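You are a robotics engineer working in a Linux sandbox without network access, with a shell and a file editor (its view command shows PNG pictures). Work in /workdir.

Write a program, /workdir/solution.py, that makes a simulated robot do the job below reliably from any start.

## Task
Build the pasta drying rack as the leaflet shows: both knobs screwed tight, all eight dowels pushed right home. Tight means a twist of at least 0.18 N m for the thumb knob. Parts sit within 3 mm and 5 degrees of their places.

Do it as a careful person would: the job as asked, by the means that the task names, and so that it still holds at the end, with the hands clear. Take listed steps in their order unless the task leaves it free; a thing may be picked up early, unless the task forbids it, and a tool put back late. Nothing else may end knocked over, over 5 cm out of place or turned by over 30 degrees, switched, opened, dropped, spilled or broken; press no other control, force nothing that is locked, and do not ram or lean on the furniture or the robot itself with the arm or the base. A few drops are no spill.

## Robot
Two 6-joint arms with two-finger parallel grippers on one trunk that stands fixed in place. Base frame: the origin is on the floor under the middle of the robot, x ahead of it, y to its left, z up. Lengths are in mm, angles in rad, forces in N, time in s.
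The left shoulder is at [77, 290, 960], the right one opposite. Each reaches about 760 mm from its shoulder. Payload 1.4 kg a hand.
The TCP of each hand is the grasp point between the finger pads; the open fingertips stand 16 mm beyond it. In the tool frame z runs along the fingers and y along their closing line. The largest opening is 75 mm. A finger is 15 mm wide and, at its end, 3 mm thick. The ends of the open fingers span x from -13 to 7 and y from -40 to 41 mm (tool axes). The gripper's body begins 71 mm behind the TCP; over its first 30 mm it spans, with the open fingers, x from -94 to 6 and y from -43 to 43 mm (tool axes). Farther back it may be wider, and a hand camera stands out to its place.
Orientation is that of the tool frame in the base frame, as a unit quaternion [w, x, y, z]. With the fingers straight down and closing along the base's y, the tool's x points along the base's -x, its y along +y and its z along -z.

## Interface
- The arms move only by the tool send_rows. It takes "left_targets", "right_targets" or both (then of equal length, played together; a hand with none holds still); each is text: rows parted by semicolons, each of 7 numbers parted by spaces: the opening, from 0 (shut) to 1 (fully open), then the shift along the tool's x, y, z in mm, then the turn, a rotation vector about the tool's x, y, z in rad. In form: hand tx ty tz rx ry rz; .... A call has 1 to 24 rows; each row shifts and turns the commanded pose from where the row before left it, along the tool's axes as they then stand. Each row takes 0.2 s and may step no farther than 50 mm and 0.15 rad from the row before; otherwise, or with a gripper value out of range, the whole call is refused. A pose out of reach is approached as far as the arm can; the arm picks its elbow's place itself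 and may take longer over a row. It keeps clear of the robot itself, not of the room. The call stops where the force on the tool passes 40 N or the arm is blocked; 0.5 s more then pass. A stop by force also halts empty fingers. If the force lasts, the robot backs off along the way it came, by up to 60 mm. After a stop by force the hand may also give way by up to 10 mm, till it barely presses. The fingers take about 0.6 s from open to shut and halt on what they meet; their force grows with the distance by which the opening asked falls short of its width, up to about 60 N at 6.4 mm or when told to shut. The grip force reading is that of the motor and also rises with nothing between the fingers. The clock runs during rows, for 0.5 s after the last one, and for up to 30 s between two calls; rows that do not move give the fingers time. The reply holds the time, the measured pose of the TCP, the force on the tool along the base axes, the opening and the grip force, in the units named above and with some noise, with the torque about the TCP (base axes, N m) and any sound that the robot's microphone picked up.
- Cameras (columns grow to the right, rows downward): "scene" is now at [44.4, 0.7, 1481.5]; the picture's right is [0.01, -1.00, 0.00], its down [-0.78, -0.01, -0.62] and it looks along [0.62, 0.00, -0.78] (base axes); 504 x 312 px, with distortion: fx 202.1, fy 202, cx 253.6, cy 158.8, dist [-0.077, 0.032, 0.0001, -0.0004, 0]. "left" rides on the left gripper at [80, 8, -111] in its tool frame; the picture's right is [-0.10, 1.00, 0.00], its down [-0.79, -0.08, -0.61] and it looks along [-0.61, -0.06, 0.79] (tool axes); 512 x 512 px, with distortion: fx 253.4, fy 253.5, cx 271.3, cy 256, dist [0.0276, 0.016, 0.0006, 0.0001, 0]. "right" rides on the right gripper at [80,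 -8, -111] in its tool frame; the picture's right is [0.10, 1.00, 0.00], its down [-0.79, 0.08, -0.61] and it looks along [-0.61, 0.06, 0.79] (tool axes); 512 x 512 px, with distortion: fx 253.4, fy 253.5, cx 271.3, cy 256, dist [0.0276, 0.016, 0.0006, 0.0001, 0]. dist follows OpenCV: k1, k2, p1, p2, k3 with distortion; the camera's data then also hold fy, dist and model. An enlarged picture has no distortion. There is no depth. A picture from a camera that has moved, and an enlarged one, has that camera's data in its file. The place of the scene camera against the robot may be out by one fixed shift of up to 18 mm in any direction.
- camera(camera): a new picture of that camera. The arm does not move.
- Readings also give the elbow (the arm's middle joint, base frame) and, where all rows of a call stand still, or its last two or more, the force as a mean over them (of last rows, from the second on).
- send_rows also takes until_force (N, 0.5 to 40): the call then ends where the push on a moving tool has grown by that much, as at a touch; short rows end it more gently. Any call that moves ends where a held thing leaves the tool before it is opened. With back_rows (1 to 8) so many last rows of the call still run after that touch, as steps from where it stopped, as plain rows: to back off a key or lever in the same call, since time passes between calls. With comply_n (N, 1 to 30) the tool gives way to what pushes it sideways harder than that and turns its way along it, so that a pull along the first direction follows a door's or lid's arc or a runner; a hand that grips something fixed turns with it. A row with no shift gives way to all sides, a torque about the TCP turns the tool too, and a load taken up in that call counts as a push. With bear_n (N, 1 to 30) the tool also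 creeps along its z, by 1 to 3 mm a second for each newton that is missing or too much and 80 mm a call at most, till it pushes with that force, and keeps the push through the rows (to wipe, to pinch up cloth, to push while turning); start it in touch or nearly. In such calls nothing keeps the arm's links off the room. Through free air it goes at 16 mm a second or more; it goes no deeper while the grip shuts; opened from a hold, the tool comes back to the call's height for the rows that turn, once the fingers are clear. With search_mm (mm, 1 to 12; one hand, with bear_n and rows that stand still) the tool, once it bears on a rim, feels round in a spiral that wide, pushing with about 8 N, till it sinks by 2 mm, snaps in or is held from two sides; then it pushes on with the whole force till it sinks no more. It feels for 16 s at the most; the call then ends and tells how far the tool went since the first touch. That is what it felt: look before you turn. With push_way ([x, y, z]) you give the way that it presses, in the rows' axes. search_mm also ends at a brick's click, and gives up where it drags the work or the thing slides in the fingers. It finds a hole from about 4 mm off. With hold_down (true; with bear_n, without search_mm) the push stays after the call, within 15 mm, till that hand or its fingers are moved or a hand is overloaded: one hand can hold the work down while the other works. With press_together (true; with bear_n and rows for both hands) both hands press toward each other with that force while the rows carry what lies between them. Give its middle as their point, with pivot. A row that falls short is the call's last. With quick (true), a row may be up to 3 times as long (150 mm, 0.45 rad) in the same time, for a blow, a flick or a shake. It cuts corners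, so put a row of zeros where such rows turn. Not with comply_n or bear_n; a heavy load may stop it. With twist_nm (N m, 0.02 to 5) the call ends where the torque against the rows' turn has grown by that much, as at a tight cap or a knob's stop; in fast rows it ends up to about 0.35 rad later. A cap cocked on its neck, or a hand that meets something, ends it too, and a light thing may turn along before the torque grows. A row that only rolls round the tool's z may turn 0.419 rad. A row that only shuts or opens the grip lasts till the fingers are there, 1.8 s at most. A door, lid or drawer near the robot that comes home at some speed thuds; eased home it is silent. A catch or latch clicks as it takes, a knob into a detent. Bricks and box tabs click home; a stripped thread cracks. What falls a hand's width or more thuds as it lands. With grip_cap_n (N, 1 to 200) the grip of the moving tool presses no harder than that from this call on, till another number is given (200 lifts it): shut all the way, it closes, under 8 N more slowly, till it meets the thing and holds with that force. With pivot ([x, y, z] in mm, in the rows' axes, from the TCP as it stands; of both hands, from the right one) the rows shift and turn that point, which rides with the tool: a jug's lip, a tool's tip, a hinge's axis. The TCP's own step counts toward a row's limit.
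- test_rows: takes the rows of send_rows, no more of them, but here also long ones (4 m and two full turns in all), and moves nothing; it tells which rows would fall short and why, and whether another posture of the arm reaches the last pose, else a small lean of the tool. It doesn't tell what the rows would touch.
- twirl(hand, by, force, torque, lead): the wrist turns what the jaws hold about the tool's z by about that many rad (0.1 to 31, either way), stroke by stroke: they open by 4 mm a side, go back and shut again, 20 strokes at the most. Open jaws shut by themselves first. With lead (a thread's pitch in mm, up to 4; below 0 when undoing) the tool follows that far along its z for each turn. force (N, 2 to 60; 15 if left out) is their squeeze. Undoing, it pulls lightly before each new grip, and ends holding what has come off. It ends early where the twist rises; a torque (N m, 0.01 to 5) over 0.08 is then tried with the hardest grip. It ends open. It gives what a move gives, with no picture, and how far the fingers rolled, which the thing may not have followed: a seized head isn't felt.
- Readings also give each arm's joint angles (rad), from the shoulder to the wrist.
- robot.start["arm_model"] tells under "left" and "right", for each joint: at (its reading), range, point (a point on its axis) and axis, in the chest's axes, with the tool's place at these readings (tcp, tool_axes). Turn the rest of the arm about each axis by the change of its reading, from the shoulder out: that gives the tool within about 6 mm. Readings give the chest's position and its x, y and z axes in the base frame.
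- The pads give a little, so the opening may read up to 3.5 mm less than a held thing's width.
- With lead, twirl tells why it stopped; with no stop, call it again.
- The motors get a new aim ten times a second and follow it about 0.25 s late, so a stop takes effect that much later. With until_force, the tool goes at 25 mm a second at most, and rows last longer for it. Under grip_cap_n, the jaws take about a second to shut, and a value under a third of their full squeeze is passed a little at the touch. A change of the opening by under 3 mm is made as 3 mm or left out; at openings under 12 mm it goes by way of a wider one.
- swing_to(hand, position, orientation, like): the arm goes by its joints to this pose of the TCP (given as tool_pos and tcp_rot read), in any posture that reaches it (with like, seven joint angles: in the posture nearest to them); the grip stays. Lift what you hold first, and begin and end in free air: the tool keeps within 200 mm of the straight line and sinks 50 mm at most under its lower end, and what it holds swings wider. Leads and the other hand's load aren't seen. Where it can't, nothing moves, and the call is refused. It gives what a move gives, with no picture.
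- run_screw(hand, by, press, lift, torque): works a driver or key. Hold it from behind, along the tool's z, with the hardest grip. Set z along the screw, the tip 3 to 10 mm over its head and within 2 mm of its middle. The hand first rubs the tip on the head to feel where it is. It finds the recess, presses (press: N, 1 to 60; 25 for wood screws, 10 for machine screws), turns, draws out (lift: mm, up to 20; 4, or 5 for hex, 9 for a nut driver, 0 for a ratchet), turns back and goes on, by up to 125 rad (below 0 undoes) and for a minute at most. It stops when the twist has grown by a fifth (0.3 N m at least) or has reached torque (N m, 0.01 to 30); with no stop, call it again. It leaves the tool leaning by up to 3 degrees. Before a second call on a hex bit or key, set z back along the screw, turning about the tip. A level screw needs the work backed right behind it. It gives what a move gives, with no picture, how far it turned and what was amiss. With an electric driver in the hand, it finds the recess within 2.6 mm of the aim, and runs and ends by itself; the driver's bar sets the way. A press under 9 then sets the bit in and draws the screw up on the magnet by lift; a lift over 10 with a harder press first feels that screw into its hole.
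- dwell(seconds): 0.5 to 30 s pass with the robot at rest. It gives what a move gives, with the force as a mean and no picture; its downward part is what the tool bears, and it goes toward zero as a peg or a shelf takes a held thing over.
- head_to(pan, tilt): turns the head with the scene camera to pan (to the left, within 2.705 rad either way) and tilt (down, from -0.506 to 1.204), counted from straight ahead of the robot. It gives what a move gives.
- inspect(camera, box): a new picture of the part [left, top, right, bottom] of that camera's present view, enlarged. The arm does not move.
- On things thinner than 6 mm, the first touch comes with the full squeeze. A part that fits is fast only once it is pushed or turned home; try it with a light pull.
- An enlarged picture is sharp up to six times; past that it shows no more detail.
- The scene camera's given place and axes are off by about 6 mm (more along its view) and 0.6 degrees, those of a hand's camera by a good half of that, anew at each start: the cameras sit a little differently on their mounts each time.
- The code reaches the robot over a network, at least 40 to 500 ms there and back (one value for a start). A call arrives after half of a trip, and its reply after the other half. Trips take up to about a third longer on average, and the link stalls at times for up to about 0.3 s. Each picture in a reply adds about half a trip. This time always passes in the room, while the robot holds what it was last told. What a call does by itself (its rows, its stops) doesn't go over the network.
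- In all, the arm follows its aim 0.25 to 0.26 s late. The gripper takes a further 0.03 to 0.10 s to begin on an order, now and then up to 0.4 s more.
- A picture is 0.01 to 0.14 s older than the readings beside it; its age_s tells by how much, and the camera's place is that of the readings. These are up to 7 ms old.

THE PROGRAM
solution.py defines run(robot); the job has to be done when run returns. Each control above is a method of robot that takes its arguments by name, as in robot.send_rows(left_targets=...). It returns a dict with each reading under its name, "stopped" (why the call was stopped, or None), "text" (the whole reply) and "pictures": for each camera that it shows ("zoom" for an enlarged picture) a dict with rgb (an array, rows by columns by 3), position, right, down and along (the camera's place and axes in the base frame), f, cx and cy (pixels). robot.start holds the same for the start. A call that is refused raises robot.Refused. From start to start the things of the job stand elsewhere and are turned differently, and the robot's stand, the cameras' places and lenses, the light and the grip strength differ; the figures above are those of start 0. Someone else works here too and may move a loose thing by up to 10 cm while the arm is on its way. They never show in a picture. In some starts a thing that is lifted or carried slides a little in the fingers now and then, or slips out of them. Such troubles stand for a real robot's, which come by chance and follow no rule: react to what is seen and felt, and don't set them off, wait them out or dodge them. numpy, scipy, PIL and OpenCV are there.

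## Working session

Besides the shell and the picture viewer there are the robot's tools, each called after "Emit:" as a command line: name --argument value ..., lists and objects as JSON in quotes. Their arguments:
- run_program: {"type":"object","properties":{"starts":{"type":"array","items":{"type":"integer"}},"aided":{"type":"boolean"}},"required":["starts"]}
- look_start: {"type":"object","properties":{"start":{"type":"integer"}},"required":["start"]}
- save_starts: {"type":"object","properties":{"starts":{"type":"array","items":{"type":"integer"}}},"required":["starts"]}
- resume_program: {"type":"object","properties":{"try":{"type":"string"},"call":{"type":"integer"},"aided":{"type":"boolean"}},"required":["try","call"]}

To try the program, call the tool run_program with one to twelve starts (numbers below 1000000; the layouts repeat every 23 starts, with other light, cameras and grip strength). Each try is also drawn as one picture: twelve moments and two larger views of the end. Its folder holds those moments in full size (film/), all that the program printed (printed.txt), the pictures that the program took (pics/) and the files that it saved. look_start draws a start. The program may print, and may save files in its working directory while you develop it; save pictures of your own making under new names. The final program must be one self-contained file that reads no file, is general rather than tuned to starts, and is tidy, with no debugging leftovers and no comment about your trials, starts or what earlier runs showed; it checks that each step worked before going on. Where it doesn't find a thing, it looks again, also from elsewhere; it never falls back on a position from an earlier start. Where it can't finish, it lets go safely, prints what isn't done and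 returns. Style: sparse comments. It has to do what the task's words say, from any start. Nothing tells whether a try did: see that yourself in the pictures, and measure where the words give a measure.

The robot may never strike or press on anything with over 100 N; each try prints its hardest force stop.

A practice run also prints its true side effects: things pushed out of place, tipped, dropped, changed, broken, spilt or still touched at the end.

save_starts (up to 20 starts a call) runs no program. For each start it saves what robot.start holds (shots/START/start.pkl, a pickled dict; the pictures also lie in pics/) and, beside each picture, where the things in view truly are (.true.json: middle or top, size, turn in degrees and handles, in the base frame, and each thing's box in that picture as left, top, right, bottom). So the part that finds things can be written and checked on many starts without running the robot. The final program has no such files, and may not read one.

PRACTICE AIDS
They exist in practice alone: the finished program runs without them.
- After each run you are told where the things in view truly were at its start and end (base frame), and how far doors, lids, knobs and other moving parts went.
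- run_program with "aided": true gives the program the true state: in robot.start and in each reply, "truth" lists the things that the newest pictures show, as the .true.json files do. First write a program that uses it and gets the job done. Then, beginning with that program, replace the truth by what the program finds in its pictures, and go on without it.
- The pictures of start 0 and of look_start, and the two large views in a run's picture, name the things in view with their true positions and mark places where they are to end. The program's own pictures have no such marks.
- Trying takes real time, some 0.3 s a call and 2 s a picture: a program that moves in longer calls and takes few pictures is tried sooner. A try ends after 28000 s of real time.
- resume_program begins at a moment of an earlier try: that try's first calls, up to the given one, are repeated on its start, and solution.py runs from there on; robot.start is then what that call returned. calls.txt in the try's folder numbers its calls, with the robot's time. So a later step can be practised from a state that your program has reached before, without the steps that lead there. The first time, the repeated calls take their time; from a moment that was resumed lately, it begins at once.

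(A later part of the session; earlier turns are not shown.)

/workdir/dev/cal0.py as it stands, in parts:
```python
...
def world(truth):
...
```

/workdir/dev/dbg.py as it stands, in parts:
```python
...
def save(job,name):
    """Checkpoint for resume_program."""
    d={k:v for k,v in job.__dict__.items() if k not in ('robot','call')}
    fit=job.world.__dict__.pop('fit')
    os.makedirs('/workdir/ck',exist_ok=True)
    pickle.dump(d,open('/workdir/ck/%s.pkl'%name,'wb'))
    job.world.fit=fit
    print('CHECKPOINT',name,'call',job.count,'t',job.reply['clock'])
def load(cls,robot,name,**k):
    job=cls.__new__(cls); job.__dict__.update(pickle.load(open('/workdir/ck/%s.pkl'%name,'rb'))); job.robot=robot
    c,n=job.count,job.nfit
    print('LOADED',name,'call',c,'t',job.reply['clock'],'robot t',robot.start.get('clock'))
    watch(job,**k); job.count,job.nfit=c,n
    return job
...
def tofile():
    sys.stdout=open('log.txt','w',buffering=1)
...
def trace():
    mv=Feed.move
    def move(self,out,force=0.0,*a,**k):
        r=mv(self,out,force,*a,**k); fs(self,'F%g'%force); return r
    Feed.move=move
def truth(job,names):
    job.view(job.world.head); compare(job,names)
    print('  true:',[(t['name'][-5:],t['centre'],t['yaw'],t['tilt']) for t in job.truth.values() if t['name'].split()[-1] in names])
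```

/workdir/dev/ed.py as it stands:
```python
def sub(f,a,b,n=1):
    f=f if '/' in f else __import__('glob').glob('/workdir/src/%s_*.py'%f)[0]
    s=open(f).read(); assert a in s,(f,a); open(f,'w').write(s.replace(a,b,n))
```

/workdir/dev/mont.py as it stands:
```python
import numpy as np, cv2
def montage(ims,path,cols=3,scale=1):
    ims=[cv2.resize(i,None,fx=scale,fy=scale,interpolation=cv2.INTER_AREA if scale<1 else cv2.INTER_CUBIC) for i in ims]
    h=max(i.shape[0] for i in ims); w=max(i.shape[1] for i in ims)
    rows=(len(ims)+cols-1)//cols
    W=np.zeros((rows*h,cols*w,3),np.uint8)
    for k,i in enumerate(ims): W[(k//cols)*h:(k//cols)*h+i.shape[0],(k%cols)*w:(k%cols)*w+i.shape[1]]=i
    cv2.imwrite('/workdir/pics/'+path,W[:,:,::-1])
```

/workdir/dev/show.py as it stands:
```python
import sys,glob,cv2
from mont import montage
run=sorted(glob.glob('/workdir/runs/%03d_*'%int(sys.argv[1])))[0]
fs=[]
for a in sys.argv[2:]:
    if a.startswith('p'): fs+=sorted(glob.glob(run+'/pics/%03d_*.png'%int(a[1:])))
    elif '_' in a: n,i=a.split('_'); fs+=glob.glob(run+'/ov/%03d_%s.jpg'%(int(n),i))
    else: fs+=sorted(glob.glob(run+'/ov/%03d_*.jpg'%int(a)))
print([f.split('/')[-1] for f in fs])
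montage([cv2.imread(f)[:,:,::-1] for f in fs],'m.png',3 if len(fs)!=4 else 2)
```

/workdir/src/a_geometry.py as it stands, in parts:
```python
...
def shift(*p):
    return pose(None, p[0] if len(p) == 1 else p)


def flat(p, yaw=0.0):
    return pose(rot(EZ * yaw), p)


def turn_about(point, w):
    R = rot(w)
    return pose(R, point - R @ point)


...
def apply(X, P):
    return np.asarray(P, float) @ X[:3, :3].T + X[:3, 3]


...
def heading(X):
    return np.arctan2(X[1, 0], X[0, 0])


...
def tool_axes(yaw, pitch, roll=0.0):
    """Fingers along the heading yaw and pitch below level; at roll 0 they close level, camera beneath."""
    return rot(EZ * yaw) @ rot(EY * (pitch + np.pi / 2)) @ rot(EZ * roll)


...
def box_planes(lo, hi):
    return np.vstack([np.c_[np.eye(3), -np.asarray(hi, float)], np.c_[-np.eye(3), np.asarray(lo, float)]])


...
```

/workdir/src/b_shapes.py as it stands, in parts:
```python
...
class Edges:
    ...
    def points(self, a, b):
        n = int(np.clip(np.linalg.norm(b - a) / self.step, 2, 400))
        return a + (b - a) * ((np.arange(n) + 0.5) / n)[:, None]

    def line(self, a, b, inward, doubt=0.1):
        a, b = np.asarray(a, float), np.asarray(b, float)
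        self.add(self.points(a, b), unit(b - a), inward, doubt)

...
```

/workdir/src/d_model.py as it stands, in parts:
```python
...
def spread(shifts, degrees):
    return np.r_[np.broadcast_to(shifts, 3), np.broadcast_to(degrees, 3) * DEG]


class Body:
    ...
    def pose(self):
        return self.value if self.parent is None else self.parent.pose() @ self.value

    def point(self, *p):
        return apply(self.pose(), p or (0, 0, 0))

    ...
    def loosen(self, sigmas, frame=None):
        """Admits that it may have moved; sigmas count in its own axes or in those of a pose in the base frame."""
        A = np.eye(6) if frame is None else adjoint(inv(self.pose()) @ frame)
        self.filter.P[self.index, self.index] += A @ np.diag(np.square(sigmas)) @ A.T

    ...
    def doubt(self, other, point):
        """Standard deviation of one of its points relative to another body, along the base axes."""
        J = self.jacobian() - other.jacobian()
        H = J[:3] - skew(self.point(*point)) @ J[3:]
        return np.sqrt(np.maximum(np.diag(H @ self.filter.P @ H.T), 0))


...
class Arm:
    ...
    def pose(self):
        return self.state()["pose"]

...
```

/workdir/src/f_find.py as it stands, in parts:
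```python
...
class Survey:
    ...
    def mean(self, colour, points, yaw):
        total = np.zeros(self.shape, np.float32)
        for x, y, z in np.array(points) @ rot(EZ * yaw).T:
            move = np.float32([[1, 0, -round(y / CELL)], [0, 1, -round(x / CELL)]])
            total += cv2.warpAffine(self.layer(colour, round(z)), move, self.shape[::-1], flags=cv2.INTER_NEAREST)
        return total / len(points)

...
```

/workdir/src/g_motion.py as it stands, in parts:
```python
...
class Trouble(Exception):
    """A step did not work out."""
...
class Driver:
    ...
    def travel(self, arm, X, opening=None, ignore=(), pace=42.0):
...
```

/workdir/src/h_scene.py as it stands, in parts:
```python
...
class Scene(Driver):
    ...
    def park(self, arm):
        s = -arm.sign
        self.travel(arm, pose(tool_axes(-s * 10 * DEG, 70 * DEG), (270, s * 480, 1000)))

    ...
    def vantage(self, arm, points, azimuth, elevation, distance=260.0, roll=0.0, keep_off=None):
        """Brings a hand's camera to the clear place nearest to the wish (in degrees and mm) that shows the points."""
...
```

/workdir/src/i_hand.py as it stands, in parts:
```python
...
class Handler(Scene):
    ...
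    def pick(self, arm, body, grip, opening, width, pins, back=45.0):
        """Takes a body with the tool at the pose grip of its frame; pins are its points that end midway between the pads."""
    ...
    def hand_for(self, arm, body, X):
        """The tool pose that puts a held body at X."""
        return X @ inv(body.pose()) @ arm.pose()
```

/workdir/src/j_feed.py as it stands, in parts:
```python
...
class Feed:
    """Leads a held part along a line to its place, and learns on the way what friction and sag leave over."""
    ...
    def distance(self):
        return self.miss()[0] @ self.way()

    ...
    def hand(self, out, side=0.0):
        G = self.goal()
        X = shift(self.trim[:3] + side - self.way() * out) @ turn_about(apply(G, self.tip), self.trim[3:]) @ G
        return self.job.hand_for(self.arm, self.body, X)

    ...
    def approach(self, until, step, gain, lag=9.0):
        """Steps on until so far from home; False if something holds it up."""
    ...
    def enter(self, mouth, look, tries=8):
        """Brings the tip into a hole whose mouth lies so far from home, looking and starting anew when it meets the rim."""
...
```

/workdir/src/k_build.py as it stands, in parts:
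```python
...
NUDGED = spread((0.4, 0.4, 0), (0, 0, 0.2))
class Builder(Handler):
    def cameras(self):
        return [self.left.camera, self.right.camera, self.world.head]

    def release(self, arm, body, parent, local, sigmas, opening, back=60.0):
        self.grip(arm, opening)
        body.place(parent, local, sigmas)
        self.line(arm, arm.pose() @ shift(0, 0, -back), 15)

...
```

```bash
cd /workdir; cat runs/023_*/log.txt | cut -c1-200
```

```text
LOADED cal7 call 25 t 51.4 robot t 51.7
  fit32 [27] r1 t=55 (0.2s) s=1.6 bo:0.98/34 fo:1.00/44 po:1.00/151 po:0.95/123
  fit33 [37] l2+r1+s5 t=70 (0.4s) s=3.0 bo:0.94/52 fo:1.00/33 be:0.98/33 po:0.93/43 po:1.00/193 do:0.79/18 do:0.70/20 do:1.00/2 do:0.82/23 kn:1.00/21
  fit34 [40] l4+r3+s5 t=70 (0.2s) s=2.2 po:0.99/302 fo:0.95/132
   doubt [0.3  0.99 0.47]
  [41] F0 out 38.0 dist 39.2 aside [ 2.1 -1.8  0. ] ang [ 0.3  0.1 -0.2] trim [0. 0. 0.] [0. 0. 0.] F [-7.1 -6.7 -1.9] w 23.5
  [42] F0 out 36.0 dist 39.2 aside [ 1.5 -1.   0. ] ang [ 0.2  0.1 -0.2] trim [ 0.7 -0.6  0. ] [ 0.1  0.  -0.1] F [2.2 1.6 1.1] w 23.5
  [43] F0 out 34.0 dist 35.2 aside [ 0.8 -0.6  0. ] ang [-0.   0.1 -0.1] trim [ 1.3 -1.   0. ] [ 0.2  0.1 -0.2] F [ 0.8  1.5 -0.1] w 23.5
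  [44] F0 out 32.0 dist 33.4 aside [ 0.4 -0.5 -0. ] ang [0.  0.2 0.1] trim [ 1.5 -1.2  0. ] [ 0.2  0.1 -0.2] F [0.2 0.3 0.1] w 23.5
  [45] F0 out 30.0 dist 30.3 aside [ 1.4 -0.   0. ] ang [ 0.1 -0.1  0.1] trim [ 1.6 -1.4  0. ] [ 0.2  0.1 -0.2] F [-8.5 -7.9 -2. ] w 23.5
  [46] F0 out 28.0 dist 28.9 aside [1.1 0.7 0. ] ang [ 0.1 -0.2  0.1] trim [ 2.1 -1.4  0. ] [ 0.2  0.1 -0.1] F [-2.3 -3.2 -2.3] w 23.5
  [47] F0 out 26.0 dist 29.6 aside [-2.4 -1.1 -0. ] ang [-0.4  0.2  0.1] trim [ 2.5 -1.2  0. ] [ 0.3  0.1 -0.1] F [ 0.5  0.1 -0.3] w 23.5
  [48] F0 out 24.0 dist 24.5 aside [-1.1  1.3 -0. ] ang [-0.1  0.1  0.2] trim [ 1.7 -1.5  0. ] [ 0.1  0.1 -0.1] F [ 5.8  7.2 -0.2] w 23.5
  fit35 [51] l4+r3+s5 t=82 (0.2s) s=2.4 po:1.00/318 fo:0.92/127
   doubt [0.28 0.89 0.46]
  [52] F0 out 22.8 dist 23.2 aside [0.4 0.5 0. ] ang [-0.3 -0.1  0.1] trim [ 1.6 -1.5  0. ] [ 0.1  0.1 -0. ] F [-3.2 -3.4 -1.2] w 23.5
  [53] F0 out 21.6 dist 23.3 aside [0.1 0.5 0. ] ang [-0.2 -0.   0. ] trim [ 1.7 -1.4  0. ] [0.  0.1 0. ] F [-1.  -0.3 -0.2] w 23.5
  [54] F0 out 20.4 dist 22.6 aside [-0.3 -0.3 -0. ] ang [-0.3  0.1 -0. ] trim [ 1.7 -1.3  0. ] [-0.   0.1  0. ] F [1.1 1.2 0.1] w 23.5
  [55] F0 out 19.2 dist 21.9 aside [-1.1  0.2 -0. ] ang [-0.2  0.1  0. ] trim [ 1.7 -1.3  0. ] [-0.1  0.1  0. ] F [-0.8  0.5  0.6] w 23.5
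  [56] F0 out 18.0 dist 17.4 aside [0.7 1.4 0. ] ang [ 0.3 -0.4 -0.1] trim [ 1.4 -1.3  0. ] [-0.1  0.1  0. ] F [-9.5 -8.7 -2.4] w 23.5
  [57] F0 out 16.0 dist 16.9 aside [0.1 0.5 0. ] ang [ 0.2 -0.3 -0.1] trim [ 1.4 -1.3  0. ] [-0.1  0.1  0. ] F [-2.3 -2.2  0.1] w 23.5
  [58] F0 out 14.0 dist 15.3 aside [0. 1. 0.] ang [ 0.3 -0.4 -0. ] trim [ 1.4 -1.3  0. ] [-0.1  0.1  0. ] F [-1.5 -1.4 -0.1] w 23.5
  [59] F0 out 12.0 dist 15.6 aside [ 1.1 -0.5  0. ] ang [ 0.2 -0.5 -0.3] trim [ 1.4 -1.3  0. ] [-0.1  0.1  0. ] F [7.5 6.3 2.2] w 23.5
  [60] F0 out 10.0 dist 12.6 aside [0.5 1.5 0. ] ang [ 0.3 -0.3 -0.2] trim [ 1.4 -1.3  0. ] [-0.1  0.1  0. ] F [5.2 3.7 0.9] w 23.5
  [61] F0 out 7.0 dist 9.7 aside [0.3 1.5 0. ] ang [ 0.2 -0.3 -0.1] trim [ 1.  -2.3 -0. ] [-0.1  0.1  0. ] F [0.2 0.6 0.1] w 23.5
  [62] F0 out 4.0 dist 6.2 aside [0.2 2.2 0. ] ang [ 0.3 -0.3  0. ] trim [ 1.  -2.3 -0. ] [-0.1  0.1  0. ] F [-6.6 -5.3  0. ] w 23.5
  [63] F0 out 1.0 dist 4.4 aside [0.3 1.4 0. ] ang [ 0.2 -0.4 -0.1] trim [ 1.  -2.3 -0. ] [-0.1  0.1  0. ] F [ 1.   1.9 -0.5] w 23.5
  [64] F0 out -2.0 dist 1.2 aside [-0.3  1.8  0. ] ang [ 0.1 -0.2 -0.1] trim [ 1.  -2.3 -0. ] [-0.1  0.1  0. ] F [6.8 6.6 0.9] w 23.5
  [65] F0 out -5.0 dist -0.8 aside [0.2 1.1 0. ] ang [ 0.1 -0.1 -0.1] trim [ 1.  -2.3 -0. ] [-0.1  0.1  0. ] F [-4.3 -2.8  1.7] w 23.5
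  [66] F4 out -2.8 dist -1.3 aside [0.6 0.8 0. ] ang [ 0.2 -0.2 -0.1] trim [ 1.  -2.3 -0. ] [-0.1  0.1  0. ] F [-0.9 -1.7  3.5] w 23.5
  [67] F8 out -3.3 dist -1.9 aside [ 1.8 -1.3  0. ] ang [-0.  -0.2 -0.5] trim [ 1.  -2.3 -0. ] [-0.1  0.1  0. ] F [-6.4 -4.9  5.9] w 23.5
  [68] F11 out -3.9 dist -2.2 aside [ 1.  -0.7  0. ] ang [ 0.1 -0.2 -0.4] trim [ 1.  -2.3 -0. ] [-0.1  0.1  0. ] F [ 1.8  1.5 13.8] w 23.5
  [69] F0 out -3.2 dist -0.8 aside [0.  1.3 0. ] ang [ 0.1  0.1 -0.1] trim [ 1.  -2.3 -0. ] [-0.1  0.1  0. ] F [-2.  -1.7 -1.1] w 23.5
  fit36 [72] l5+r3+s5 t=108 (0.4s) s=2.5 po:0.98/315 fo:0.94/158
   doubt [0.25 0.83 0.47]
   drag 1 [-9.38 -0.05 -1.46] [-0.65  1.22  1.12]
   drag 2 [-8.26 -0.   -2.24] [-0.58  1.39  1.26]
   drag 3 [-3.25 -1.04 -2.12] [-0.97  1.05  0.49]
   drag 4 [-3.25 -2.1  -2.39] [-1.14  1.48  0.5 ]
   drag 5 [-2.43 -1.16 -2.23] [-1.13  1.51  0.33]
   drag 6 [-1.61 -1.21 -2.11] [-1.12  1.5   0.34]
   drag 7 [-0.91 -1.02 -2.18] [-1.17  1.55  0.19]
  fit37 [84] l5+r3+s5 t=124 (0.3s) s=2.3 po:0.98/377 fo:1.00/180
   doubt [0.11 0.17 0.14]
  est-true: foot [ 3.4 -4.8  0.6] post [ 2.9 -6.1  0.8] post [ 2.9 -5.3  0.8]
  true: [(' foot', [403.0, 21.0, 762.0], -86.0, 0), (' post', [503.0, 28.0, 866.0], -86.0, 0), (' post', [541.0, -171.0, 864.0], -90.0, 0)]
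  fit38 [87] r1 t=129 (0.2s) s=0.6 bo:1.00/65 po:0.95/124
  fit39 [100] l2+r1+s5 t=146 (0.5s) s=3.0 bo:0.95/88 fo:1.00/99 be:1.00/118 po:0.99/151 do:0.85/13 do:0.81/20 do:0.78/19 do:0.84/17 kn:0.96/50 kn:0.97/8
  fit40 [103] l4+r2+s5 t=146 (0.3s) s=2.4 po:1.00/254 fo:0.99/188
   doubt [0.17 0.22 0.17]
  [104] F0 out 38.0 dist 32.6 aside [-1.6  1.6  0. ] ang [ 0.6 -0.4  0.3] trim [0. 0. 0.] [0. 0. 0.] F [ 0.3 -1.5 -2.3] w 23.5
  [105] F0 out 36.0 dist 33.0 aside [-0.2 -0.5 -0. ] ang [ 0.5 -0.3  0.1] trim [-0.5  0.6  0. ] [ 0.2 -0.1  0.1] F [ 0.9 -1.7 -1. ] w 23.5
  [106] F0 out 34.0 dist 30.6 aside [ 0.4 -0.3 -0. ] ang [-0.1 -0.1  0. ] trim [-0.6  0.4  0. ] [ 0.4 -0.2  0.2] F [0.5 2.3 0.2] w 23.5
  [107] F0 out 32.0 dist 30.4 aside [ 0.2 -1.  -0. ] ang [-0.2  0.  -0. ] trim [-0.5  0.3  0. ] [ 0.4 -0.3  0.2] F [ 0.5  1.5 -0.2] w 23.5
  [108] F0 out 30.0 dist 29.6 aside [ 0.1 -0.6 -0. ] ang [-0.2  0.  -0. ] trim [-0.4 -0.  -0. ] [ 0.3 -0.3  0.2] F [-0.5  0.8 -0.8] w 23.5
  [109] F0 out 28.0 dist 28.4 aside [ 0.  -0.6 -0. ] ang [-0.3  0.   0. ] trim [-0.4 -0.2 -0. ] [ 0.2 -0.2  0.2] F [-0.2 -0.9  0.3] w 23.5
  [110] F0 out 26.0 dist 27.5 aside [-0.1 -1.2 -0. ] ang [-0.3  0.   0. ] trim [-0.4 -0.5 -0. ] [ 0.1 -0.2  0.2] F [-0.6 -4.1  0.4] w 23.5
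  [111] F0 out 24.0 dist 24.6 aside [ 0.2 -0.3 -0. ] ang [0.  0.  0.1] trim [-0.4 -0.9 -0. ] [ 0.  -0.2  0.2] F [ 0.4 -0.6 -0.2] w 23.5
  fit41 [114] l4+r3+s5 t=158 (0.3s) s=4.2 po:0.99/262 fo:1.00/191
   doubt [0.15 0.19 0.16]
  [115] F0 out 22.8 dist 23.2 aside [1.1 0.1 0. ] ang [-0.1 -0.2 -0.1] trim [-0.3 -0.9 -0. ] [ 0.  -0.2  0.2] F [0.5 1.1 1. ] w 23.5
  [116] F0 out 21.6 dist 22.9 aside [ 0.9 -0.4 -0. ] ang [-0.1 -0.1 -0.1] trim [-0.  -0.9 -0. ] [-0.  -0.3  0.2] F [-0.3  1.5 -0.2] w 23.5
  [117] F0 out 20.4 dist 21.7 aside [0.7 0.3 0. ] ang [-0.1 -0.  -0.1] trim [ 0.2 -1.  -0. ] [-0.  -0.3  0.1] F [-0.1 -0.2  0.7] w 23.5
  [118] F0 out 19.2 dist 20.5 aside [-0.2 -0.3 -0. ] ang [-0.1  0.2  0. ] trim [ 0.3 -0.9 -0. ] [-0.1 -0.3  0.1] F [0.5 0.8 1.9] w 23.5
  [119] F0 out 17.2 dist 17.7 aside [ 0.3 -0.3 -0. ] ang [-0.   0.1 -0.1] trim [ 0.3 -0.9 -0. ] [-0.1 -0.3  0.1] F [0.  0.  0.2] w 23.5
  [120] F0 out 15.2 dist 16.2 aside [-0.2 -0.5 -0. ] ang [0.  0.2 0.1] trim [ 0.3 -0.9 -0. ] [-0.1 -0.3  0.1] F [0.6 0.5 1.5] w 23.5
  [121] F0 out 13.2 dist 14.3 aside [-0.1  0.   0. ] ang [-0.   0.2 -0.1] trim [ 0.3 -0.9 -0. ] [-0.1 -0.3  0.1] F [ 0.5 -0.5  0.1] w 23.5
  [122] F0 out 11.2 dist 11.6 aside [-0.2  0.2  0. ] ang [0.1 0.3 0.1] trim [ 0.3 -0.9 -0. ] [-0.1 -0.3  0.1] F [-2.  -4.2 -1. ] w 23.5
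  [123] F0 out 8.2 dist 9.5 aside [-0.3 -0.1 -0. ] ang [ 0.1  0.3 -0. ] trim [ 0.5 -1.1 -0. ] [-0.1 -0.3  0.1] F [0.6 0.  0.8] w 23.5
  [124] F0 out 5.2 dist 6.9 aside [0.3 0.1 0. ] ang [-0.   0.3 -0.1] trim [ 0.5 -1.1 -0. ] [-0.1 -0.3  0.1] F [-0.1 -0.2  1.1] w 23.5
  [125] F0 out 2.2 dist 4.5 aside [0.2 0.4 0. ] ang [ 0.1  0.3 -0. ] trim [ 0.5 -1.1 -0. ] [-0.1 -0.3  0.1] F [0.4 0.6 0.3] w 23.5
  [126] F0 out -0.8 dist 1.1 aside [ 0.4 -0.3 -0. ] ang [ 0.1  0.3 -0. ] trim [ 0.5 -1.1 -0. ] [-0.1 -0.3  0.1] F [ 0.  -2.5 -1.5] w 23.5
  [127] F0 out -3.8 dist 0.0 aside [ 0.4 -0.5 -0. ] ang [ 0.2  0.3 -0.2] trim [ 0.5 -1.1 -0. ] [-0.1 -0.3  0.1] F [-0.9 -0.9  2.5] w 23.5
  [128] F4 out -2.0 dist -0.1 aside [ 0.5 -1.  -0. ] ang [-0.1  0.4 -0.1] trim [ 0.5 -1.1 -0. ] [-0.1 -0.3  0.1] F [-1.1 -0.4  5.7] w 23.5
  [129] F8 out -2.1 dist -0.5 aside [ 0.4 -1.7 -0. ] ang [-0.2  0.2 -0.2] trim [ 0.5 -1.1 -0. ] [-0.1 -0.3  0.1] F [-1.3 -3.1  7.4] w 23.5
  [130] F11 out -2.5 dist -0.3 aside [ 0.7 -2.1 -0. ] ang [-0.3  0.3 -0.4] trim [ 0.5 -1.1 -0. ] [-0.1 -0.3  0.1] F [ 0.3  0.1 11.4] w 23.5
  [131] F0 out -1.3 dist 0.6 aside [-0.6 -0.2 -0. ] ang [-0.1  0.4 -0. ] trim [ 0.5 -1.1 -0. ] [-0.1 -0.3  0.1] F [-0.1  5.7  0.3] w 23.5
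  fit42 [134] l5+r3+s5 t=181 (0.2s) s=1.8 po:0.99/258 fo:1.00/184
   doubt [0.17 0.18 0.17]
  fit43 [139] l5+r3+s5 t=186 (0.3s) s=2.0 po:0.99/265 fo:0.99/204
   doubt [0.16 0.16 0.14]
  est-true: foot [ 3.1 -3.4  0.3] post [ 3.1 -3.1  1. ] post [ 2.6 -4.3  0.5]
  true: [(' foot', [403.0, 21.0, 762.0], -86.0, 0), (' post', [503.0, 28.0, 866.0], -86.0, 0), (' post', [303.0, 14.0, 866.0], -86.0, 0)]
CHECKPOINT posts7 call 140 t 186.1
```

```bash
cd /workdir; cat >> src/k_build.py <<'EOF'

    def set_beam(self):
        arm, beam, seat = self.left, self.beam, shift(0, 0, FOOT[2] / 2 - TENON + POST_TOP + BEAM[2] / 2)
        self.pick(arm, beam, pose(tool_axes(0, 52 * DEG), (-5, 0, 6)), 70, BEAM[1], [(-5, 0, 6)])
        self.line(arm, shift(0, 0, 50) @ arm.pose(), 10)
        mouth = STUD_TOP - POST_TOP
        feed = Feed(self, arm, beam, lambda: self.foot.pose() @ seat, (0, 0, -BEAM[2] / 2), -EZ)
        self.travel(arm, feed.hand(mouth + 20))
        tops = [post.point(0, 0, STUD_TOP) for post in self.posts]

        def look():
            beam.loosen(SLIDES, arm.pose())
            self.foot.loosen(NUDGED)
            for post in self.posts:
                top = post.point(0, 0, STUD_TOP)
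                self.look([top + EZ * 35, top - EZ * 60], [self.right.camera, self.world.head], 30, [beam, self.foot] + self.posts)
            print('   doubt', [beam.doubt(post, (x, 0, -15)) for post, x in zip(self.posts, (100, -100))])

        self.feed = feed
        self.vantage(self.right, np.mean(tops, 0), 75, -8, 270)
        self.look(apply(beam.pose(), beam.shape.corners), self.cameras(), 40)
        look()
        feed.enter(mouth, look, 3)
EOF
cat > /workdir/solution.py <<'EOF'
import sys; sys.path.insert(0,'/workdir/dev')
from dbg import *
def run(robot):
    tofile(); trace()
    j=load(Builder,robot,'posts7')
    j.posts.sort(key=lambda p:-p.point()[0])
    j.park(j.left); j.park(j.right)
    try: j.set_beam()
    except Trouble as e: print(e)
    truth(j,['post','foot','beam'])
EOF
```

```text
(no output)
```

Emit:
resume_program --try "023_start7" --call 140 --aided true

```text
start 7: the program ran to its end; ended at 243 s after 41 calls; force stops 0; side effects: pasta beam is still touched; picture: runs/024_start7/film.png
truly, at the start (base frame, mm): pasta rack foot middle [460.0, 38.0, 762.0], turned -90.0 degrees; pasta rack post middle [541.0, -91.0, 864.0], turned -90.0 degrees; pasta rack post middle [541.0, -171.0, 864.0], turned -90.0 degrees; pasta rack beam middle [459.0, 193.0, 767.0], turned -90.0 degrees; drying dowel middle [323.0, 337.0, 766.0], turned -180.0 degrees; drying dowel middle [363.0, 338.0, 766.0], turned -180.0 degrees; drying dowel middle [403.0, 338.0, 766.0], turned -180.0 degrees; drying dowel middle [443.0, 338.0, 766.0], turned -180.0 degrees; drying dowel middle [327.0, -263.0, 766.0], turned -180.0 degrees; drying dowel middle [367.0, -262.0, 766.0], turned -180.0 degrees; drying dowel middle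 [407.0, -262.0, 766.0], turned -180.0 degrees; drying dowel middle [447.0, -262.0, 766.0], turned -180.0 degrees; thumb knob middle [445.0, -124.0, 760.0], turned 164.0 degrees; thumb knob middle [303.0, -111.0, 760.0], turned -24.0 degrees; blue work board middle [440.0, 38.0, 754.0], turned -90.0 degrees
truly, at the end (base frame, mm): pasta rack foot middle [403.0, 21.0, 762.0], turned -86.0 degrees; pasta rack post middle [503.0, 28.0, 866.0], turned -86.0 degrees; pasta rack post middle [303.0, 14.0, 866.0], turned -86.0 degrees; pasta rack beam middle [404.0, 21.0, 986.0], turned -86.0 degrees; drying dowel middle [323.0, 337.0, 766.0], turned -180.0 degrees; drying dowel middle [363.0, 338.0, 766.0], turned -180.0 degrees; drying dowel middle [403.0, 338.0, 766.0], turned -180.0 degrees; drying dowel middle [443.0, 338.0, 766.0], turned -180.0 degrees; drying dowel middle [327.0, -263.0, 766.0], turned -180.0 degrees; drying dowel middle [367.0, -262.0, 766.0], turned -180.0 degrees; drying dowel middle [407.0, -262.0, 766.0], turned -180.0 degrees; drying dowel middle [447.0, -262.0, 766.0], turned -180.0 degrees; thumb knob middle [445.0, -124.0, 760.0], turned 164.0 degrees; thumb knob middle [303.0, -111.0, 760.0], turned -24.0 degrees; blue work board middle [440.0, 38.0, 754.0], turned -90.0 degrees; pasta rack leaflet middle [753.0, 162.0, 873.0], turned -97.0 degrees
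```

```bash
cd /workdir; cat runs/024_*/log.txt | cut -c1-150
```

```text
LOADED posts7 call 140 t 186.1 robot t 188.5
  fit44 [144] l1 t=200 (0.5s) s=1.4 bo:0.92/45 fo:0.89/75 be:1.00/136 po:1.00/66 do:0.36/14 do:0.77/18
  fit45 [154] l1+r2+s2 t=215 (0.4s) s=2.4 bo:0.96/35 fo:1.00/23 be:0.96/293 po:0.87/68 po:0.83/49 do:0.63/9 do:0.96/26 do:0.91/26 kn:0.82/20
  fit46 [156] r3+s5 t=215 (0.3s) s=1.5 be:1.00/189 po:0.93/92
  fit47 [158] r3+s5 t=215 (0.3s) s=2.0 be:0.95/154 fo:1.00/62 po:0.96/125
   doubt [array([0.3 , 0.41, 0.13]), array([0.17, 0.56, 0.15])]
  [159] F0 out 56.0 dist 53.2 aside [-2.1  1.7  0. ] ang [-0.3 -0.1 -0.2] trim [0. 0. 0.] [0. 0. 0.] F [ 0.5  0.  -2.7] w 43.9
  [160] F0 out 54.0 dist 53.5 aside [-1.8  0.8  0. ] ang [-0.2  0.  -0.3] trim [-0.7  0.6  0. ] [-0.1 -0.  -0.1] F [ 2.9 -1.7  1.2] w 43.9
  [161] F0 out 52.0 dist 51.3 aside [-1.   0.2 -0. ] ang [-0.3 -0.1 -0.3] trim [-1.4  0.9  0. ] [-0.2 -0.  -0.2] F [ 2.1 -1.8  0.1] w 43.9
  [162] F0 out 50.0 dist 50.0 aside [ 0.4 -0.1 -0. ] ang [-0.   0.3  0.1] trim [-1.7  0.9  0. ] [-0.3 -0.  -0.3] F [ 2.7 -2.2  0.9] w 43.9
  [163] F0 out 48.0 dist 48.5 aside [ 0.8 -0.9 -0. ] ang [-0.   0.3  0.1] trim [-1.6  0.9  0. ] [-0.3  0.1 -0.3] F [ 2.8 -2.6  0.6] w 43.9
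  [164] F0 out 46.0 dist 47.2 aside [ 1.1 -0.1  0. ] ang [ 0.4 -0.   0.3] trim [-1.3  0.6  0. ] [-0.3  0.2 -0.2] F [ 0.3  0.3 -0.9] w 43.9
  [165] F0 out 44.0 dist 46.7 aside [1.1 0.1 0. ] ang [ 0.5 -0.   0.1] trim [-0.9  0.6  0. ] [-0.1  0.2 -0.1] F [ 0.3 -0.1 -0.8] w 43.9
  [166] F0 out 42.0 dist 46.3 aside [ 0.8 -0.2  0. ] ang [0.4 0.1 0. ] trim [-0.5  0.6  0. ] [ 0.   0.1 -0.1] F [ 3.6 -6.3  1.9] w 43.9
  [167] F0 out 40.0 dist 43.6 aside [0.4 0.2 0. ] ang [0.4 0.1 0.1] trim [-0.2  0.6  0. ] [ 0.2  0.2 -0.1] F [ 0.1 -0.9  0. ] w 43.9
  fit48 [169] r3+s5 t=230 (0.4s) s=1.8 be:1.00/189 po:0.95/92
  fit49 [171] r3+s5 t=230 (0.4s) s=1.2 be:0.98/165 fo:1.00/69 po:0.94/118
   doubt [array([0.28, 0.39, 0.12]), array([0.17, 0.56, 0.14])]
  [172] F0 out 38.8 dist 40.5 aside [1.  0.1 0. ] ang [ 0.3 -0.1  0.1] trim [-0.   0.8  0. ] [ 0.3  0.2 -0.1] F [-4.8  5.2 -5.1] w 43.9
  [173] F0 out 37.6 dist 40.7 aside [ 0.8 -0.2  0. ] ang [0.1 0.  0. ] trim [0.2 0.8 0. ] [ 0.3  0.2 -0. ] F [-1.2  1.2 -1.6] w 43.9
  [174] F0 out 36.4 dist 40.2 aside [ 0.8 -0.1  0. ] ang [0.2 0.  0.1] trim [0.4 0.8 0. ] [ 0.4  0.2 -0. ] F [ 1.1 -1.   0. ] w 43.9
  [175] F0 out 35.2 dist 38.2 aside [ 0.6 -0.5 -0. ] ang [ 0.  -0.1  0. ] trim [0.6 0.8 0. ] [ 0.4  0.2 -0. ] F [-3.3  2.  -2.8] w 43.9
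  [176] F0 out 33.2 dist 36.8 aside [0.2 0.1 0. ] ang [ 0.2  0.  -0. ] trim [0.6 0.8 0. ] [ 0.4  0.2 -0. ] F [ 0.6 -1.4 -0.8] w 43.9
  [177] F0 out 31.2 dist 35.1 aside [-0.2 -0.3 -0. ] ang [0.3 0.  0. ] trim [0.6 0.8 0. ] [ 0.4  0.2 -0. ] F [ 0.6 -0.6  0.5] w 43.9
  [178] F0 out 29.2 dist 33.6 aside [-0.1  0.4  0. ] ang [0.2 0.  0. ] trim [0.6 0.8 0. ] [ 0.4  0.2 -0. ] F [-1.3  0.2  0.3] w 43.9
  [179] F0 out 27.2 dist 31.5 aside [0.4 0.4 0. ] ang [ 0.1 -0.1  0. ] trim [0.6 0.8 0. ] [ 0.4  0.2 -0. ] F [0.6 0.5 1.7] w 43.9
  [180] F0 out 25.2 dist 30.3 aside [0.5 0.3 0. ] ang [ 0.1 -0.1  0.1] trim [0.6 0.8 0. ] [ 0.4  0.2 -0. ] F [ 0.9 -2.6  1.6] w 43.9
  est-true: foot [ 2.9 -4.6  0.1] beam [ 1.3 -5.1  1.4] post [ 2.8 -4.1  0.7] post [ 2.4 -5.5  0.3]
  true: [(' foot', [403.0, 21.0, 762.0], -86.0, 0), (' post', [503.0, 28.0, 866.0], -86.0, 0), (' post', [303.0, 14.0, 866.0], -86.0, 0), (' beam', [4
```

```bash
cd /workdir/dev; python3 show.py 24 45_1 45_2 48 49
```

```text
['045_1.jpg', '045_2.jpg', '048_0.jpg', '048_1.jpg', '049_0.jpg', '049_1.jpg']
```

View /workdir/pics/m.png

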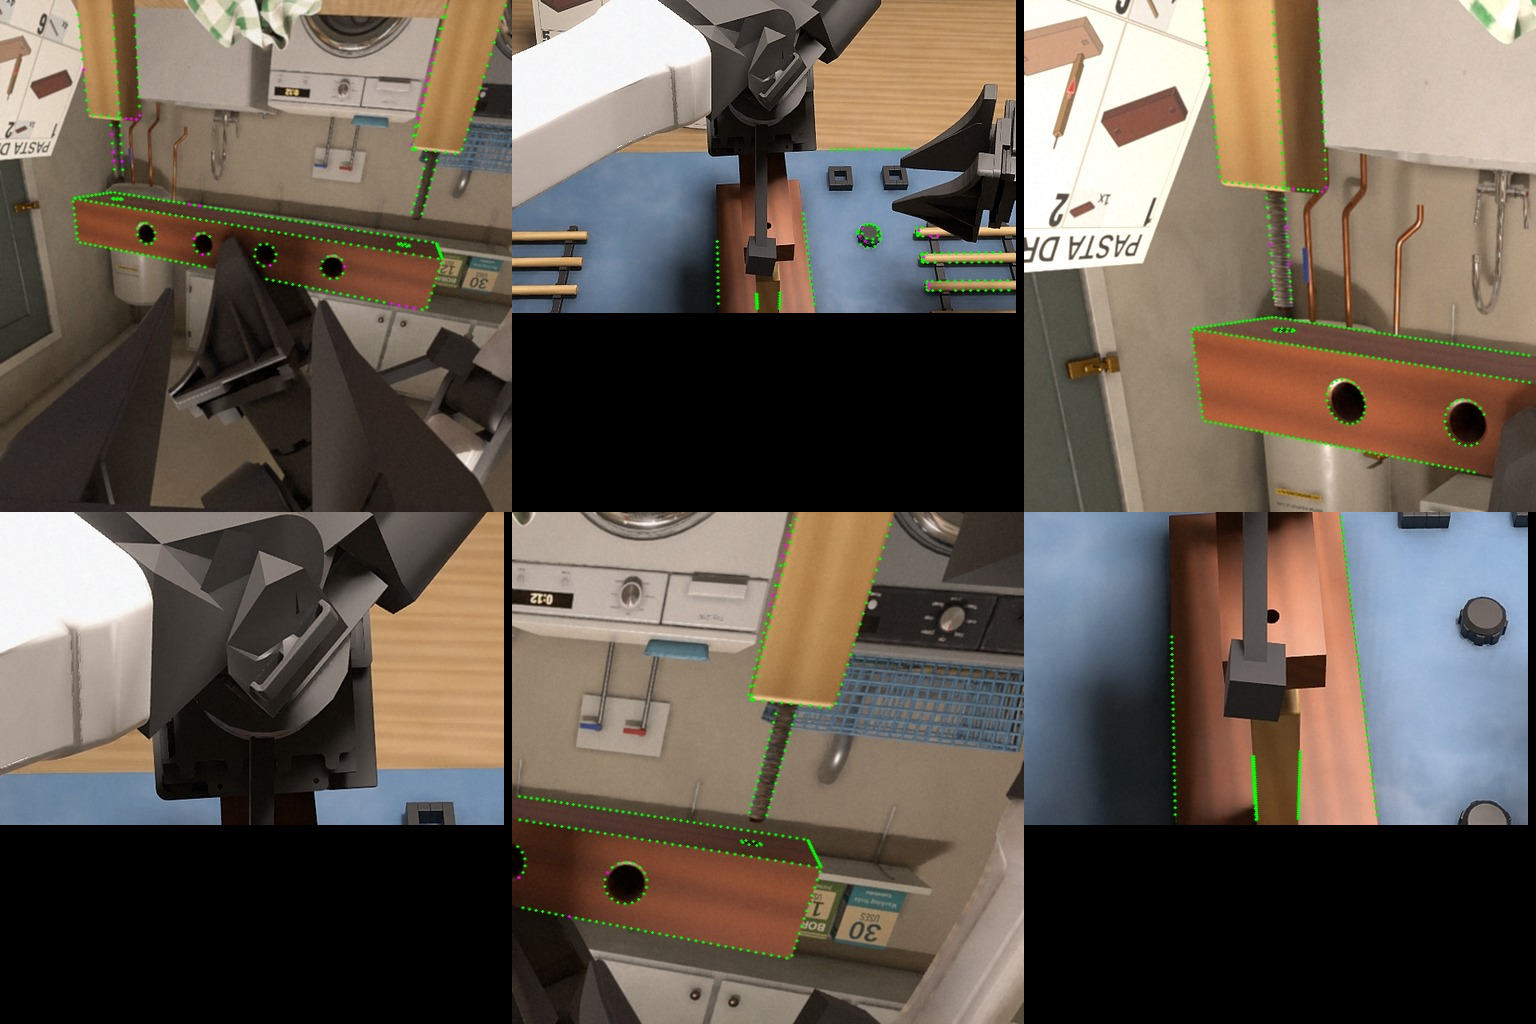

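```bash
cd /workdir/dev; cat > /tmp/e.py <<'EOF'
from ed import sub
sub('d','''        return found, [(X, box_planes((-15, -20, -140), (104, 20, -100)), 2)] + [
            (G[j] @ rest, planes, 3) for j, rest, planes in self.link_solids]''','''        camera = [(X @ shift(0, -4 * self.sign, 0), box_planes((-15, -8, -128), (75, 8, -108)), 0),
                  (self.camera.pose(), box_planes((-14, -14, -27), (14, 14, 1)), 0)]
        return found, camera + [(G[j] @ rest, planes, 3) for j, rest, planes in self.link_solids]''')
sub('k','''        feed.enter(mouth, look, 3)
''','''        feed.enter(mouth, look, 3)
        feed.approach(1.0, 3.0, 0.0)
        for force in (3, 6):
            feed.move(feed.distance() - 2, force)
        feed.move(feed.distance() - 1)
        look()
        if feed.distance() > 2:
            raise Trouble("the beam is not down on the posts")
        self.release(arm, beam, self.foot, seat, spread((0.5, 1, 0.2), (0.3, 0.1, 0.4)), 70)
        look()

    def sweep(self, arm, X, axis, limit=62 * DEG):
        """How far the tool can swing each way from X about an upright axis."""
        angles = np.arange(-150, 151, 3) * DEG
        Q, margin = arm.ik(np.array([turn_about(axis, EZ * a) @ X for a in angles]))
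        good = angles[margin > 0.12]
        return good.min(), good.max()

    def knob_grip(self, yaw, pitch):
        R = tool_axes(yaw, pitch)
        return pose(R, EZ * 2.0 - R @ (6, 0, 16))

    def start_knob(self, knob, post):
        arm, pitch = self.right, 50 * DEG
        d = knob.point() - arm.points[0]
        grip = self.knob_grip(np.arctan2(d[1], d[0]) - heading(knob.pose()), pitch)
        self.pick(arm, knob, grip, 55, 31, [(0, 0, 2), (0, 0, 12)], 40)
        self.line(arm, shift(0, 0, 40) @ arm.pose(), 10)
        seat = lambda yaw: post.pose() @ flat((0, 0, POST_TOP + BEAM[2]), yaw)
        low, high = self.sweep(arm, self.hand_for(arm, knob, shift(0, 0, 25) @ seat(0)), post.point())
        print('sweep', low / DEG, high / DEG)
        feed = Feed(self, arm, knob, lambda: seat(high), (0, 0, 0), -EZ)
        self.travel(arm, feed.hand(26))
        top = post.point(0, 0, STUD_TOP)

        def look():
            knob.loosen(SLIDES, arm.pose())
            self.look([top + EZ * 35, top - EZ * 30], self.cameras(), 30, [knob, self.beam, post])
            print('   doubt', knob.doubt(post, (0, 0, 0)))

        self.vantage(self.left, top, -30, 12, 240)
        look()
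        self.vantage(self.left, top, -90, 12, 240)
        look()
        feed.move(26)
        feed.approach(15, 2.0, 0.35)
        look()
        feed.approach(8.5, 1.2, 0.22)
        feed.approach(2, 1.5, 0, 7)
        look()
        self.feed, self.span = feed, (low, high)
EOF
PYTHONPATH=/workdir/dev python3 /tmp/e.py
cat > /workdir/solution.py <<'EOF'
import sys; sys.path.insert(0,'/workdir/dev')
from dbg import *
def run(robot):
    tofile()
    j=load(Builder,robot,'posts7')
    j.posts.sort(key=lambda p:-p.point()[0])
    j.park(j.left); j.park(j.right)
    j.set_beam(); del j.feed
    truth(j,['post','foot','beam'])
    j.park(j.left)
    save(j,'beam7'); trace()
    k=max(j.knobs,key=lambda k:k.point()[0])
    j.start_knob(k,j.posts[0]); j.trim=j.feed.trim; j.out=j.feed.out; del j.feed
    truth(j,['knob'])
    save(j,'knob7')
EOF
```

```text
  File "/tmp/e.py", line 7
    ''','''        feed.enter(mouth, look, 3)
        ^
SyntaxError: unterminated triple-quoted string literal (detected at line 57)
```

Emit:
resume_program --try "023_start7" --call 140 --aided true

```text
start 7: the program crashed; ended at 245 s after 40 calls; force stops 0; side effects: pasta beam is still touched; picture: runs/025_start7/film.png
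truly, at the start (base frame, mm): pasta rack foot middle [460.0, 38.0, 762.0], turned -90.0 degrees; pasta rack post middle [541.0, -91.0, 864.0], turned -90.0 degrees; pasta rack post middle [541.0, -171.0, 864.0], turned -90.0 degrees; pasta rack beam middle [459.0, 193.0, 767.0], turned -90.0 degrees; drying dowel middle [323.0, 337.0, 766.0], turned -180.0 degrees; drying dowel middle [363.0, 338.0, 766.0], turned -180.0 degrees; drying dowel middle [403.0, 338.0, 766.0], turned -180.0 degrees; drying dowel middle [443.0, 338.0, 766.0], turned -180.0 degrees; drying dowel middle [327.0, -263.0, 766.0], turned -180.0 degrees; drying dowel middle [367.0, -262.0, 766.0], turned -180.0 degrees; drying dowel middle [407.0, -262.0, 766.0], turned -180.0 degrees; drying dowel middle [447.0, -262.0, 766.0], turned -180.0 degrees; thumb knob middle [445.0, -124.0, 760.0], turned 164.0 degrees; thumb knob middle [303.0, -111.0, 760.0], turned -24.0 degrees; blue work board middle [440.0, 38.0, 754.0], turned -90.0 degrees
truly, at the end (base frame, mm): pasta rack foot middle [478.0, 256.0, 770.0], turned -22.0 degrees; pasta rack post middle [418.0, 558.0, 760.0], turned -149.0 degrees; pasta rack post middle [458.0, 156.0, 873.0], turned -22.0 degrees; pasta rack beam middle [271.0, 477.0, 994.0], turned -100.0 degrees; drying dowel middle [323.0, 337.0, 766.0], turned -180.0 degrees; drying dowel middle [363.0, 338.0, 766.0], turned -180.0 degrees; drying dowel middle [406.0, 353.0, 768.0], turned 8.0 degrees; drying dowel middle [439.0, 375.0, 767.0], turned -170.0 degrees; drying dowel middle [327.0, -263.0, 766.0], turned -180.0 degrees; drying dowel middle [367.0, -262.0, 766.0], turned -180.0 degrees; drying dowel middle [407.0, -262.0, 766.0], turned -180.0 degrees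; drying dowel middle [447.0, -262.0, 766.0], turned -180.0 degrees; thumb knob middle [445.0, -124.0, 760.0], turned 164.0 degrees; thumb knob middle [303.0, -111.0, 760.0], turned -24.0 degrees; blue work board middle [440.0, 38.0, 754.0], turned -90.0 degrees; checked towel middle [575.0, 570.0, 764.0], its own corners [[472.0, 656.0, 745.0], [549.0, 576.0, 741.0], [693.0, 578.0, 741.0], [609.0, 462.0, 742.0]], 16% lying open
Traceback (most recent call last):
  File "solution.py", line 13, in run
    j.start_knob(k,j.posts[0]); j.trim=j.feed.trim; j.out=j.feed.out; del j.feed
    ^^^^^^^^^^^^
AttributeError: 'Builder' object has no attribute 'start_knob'
```

```bash
cd /workdir; cat runs/025_*/log.txt | cut -c1-170 | tail -n +8
```

```text
  fit49 [169] r3+s5 t=228 (0.3s) s=2.1 be:0.98/161 fo:1.00/69 po:0.95/120
   doubt [array([0.28, 0.4 , 0.27]), array([0.17, 0.57, 0.19])]
  est-true: foot [ 2.9 -4.4  0. ] beam [ 2.  -5.5  2.1] post [ 2.8 -4.2  0.6] post [ 2.4 -4.9  0.2]
  true: [(' foot', [403.0, 21.0, 762.0], -86.0, 0), (' post', [503.0, 28.0, 866.0], -86.0, 0), (' post', [303.0, 14.0, 866.0], -86.0, 0), (' beam', [404.0, 22.0, 986.0], 
CHECKPOINT beam7 call 180 t 244.5
```

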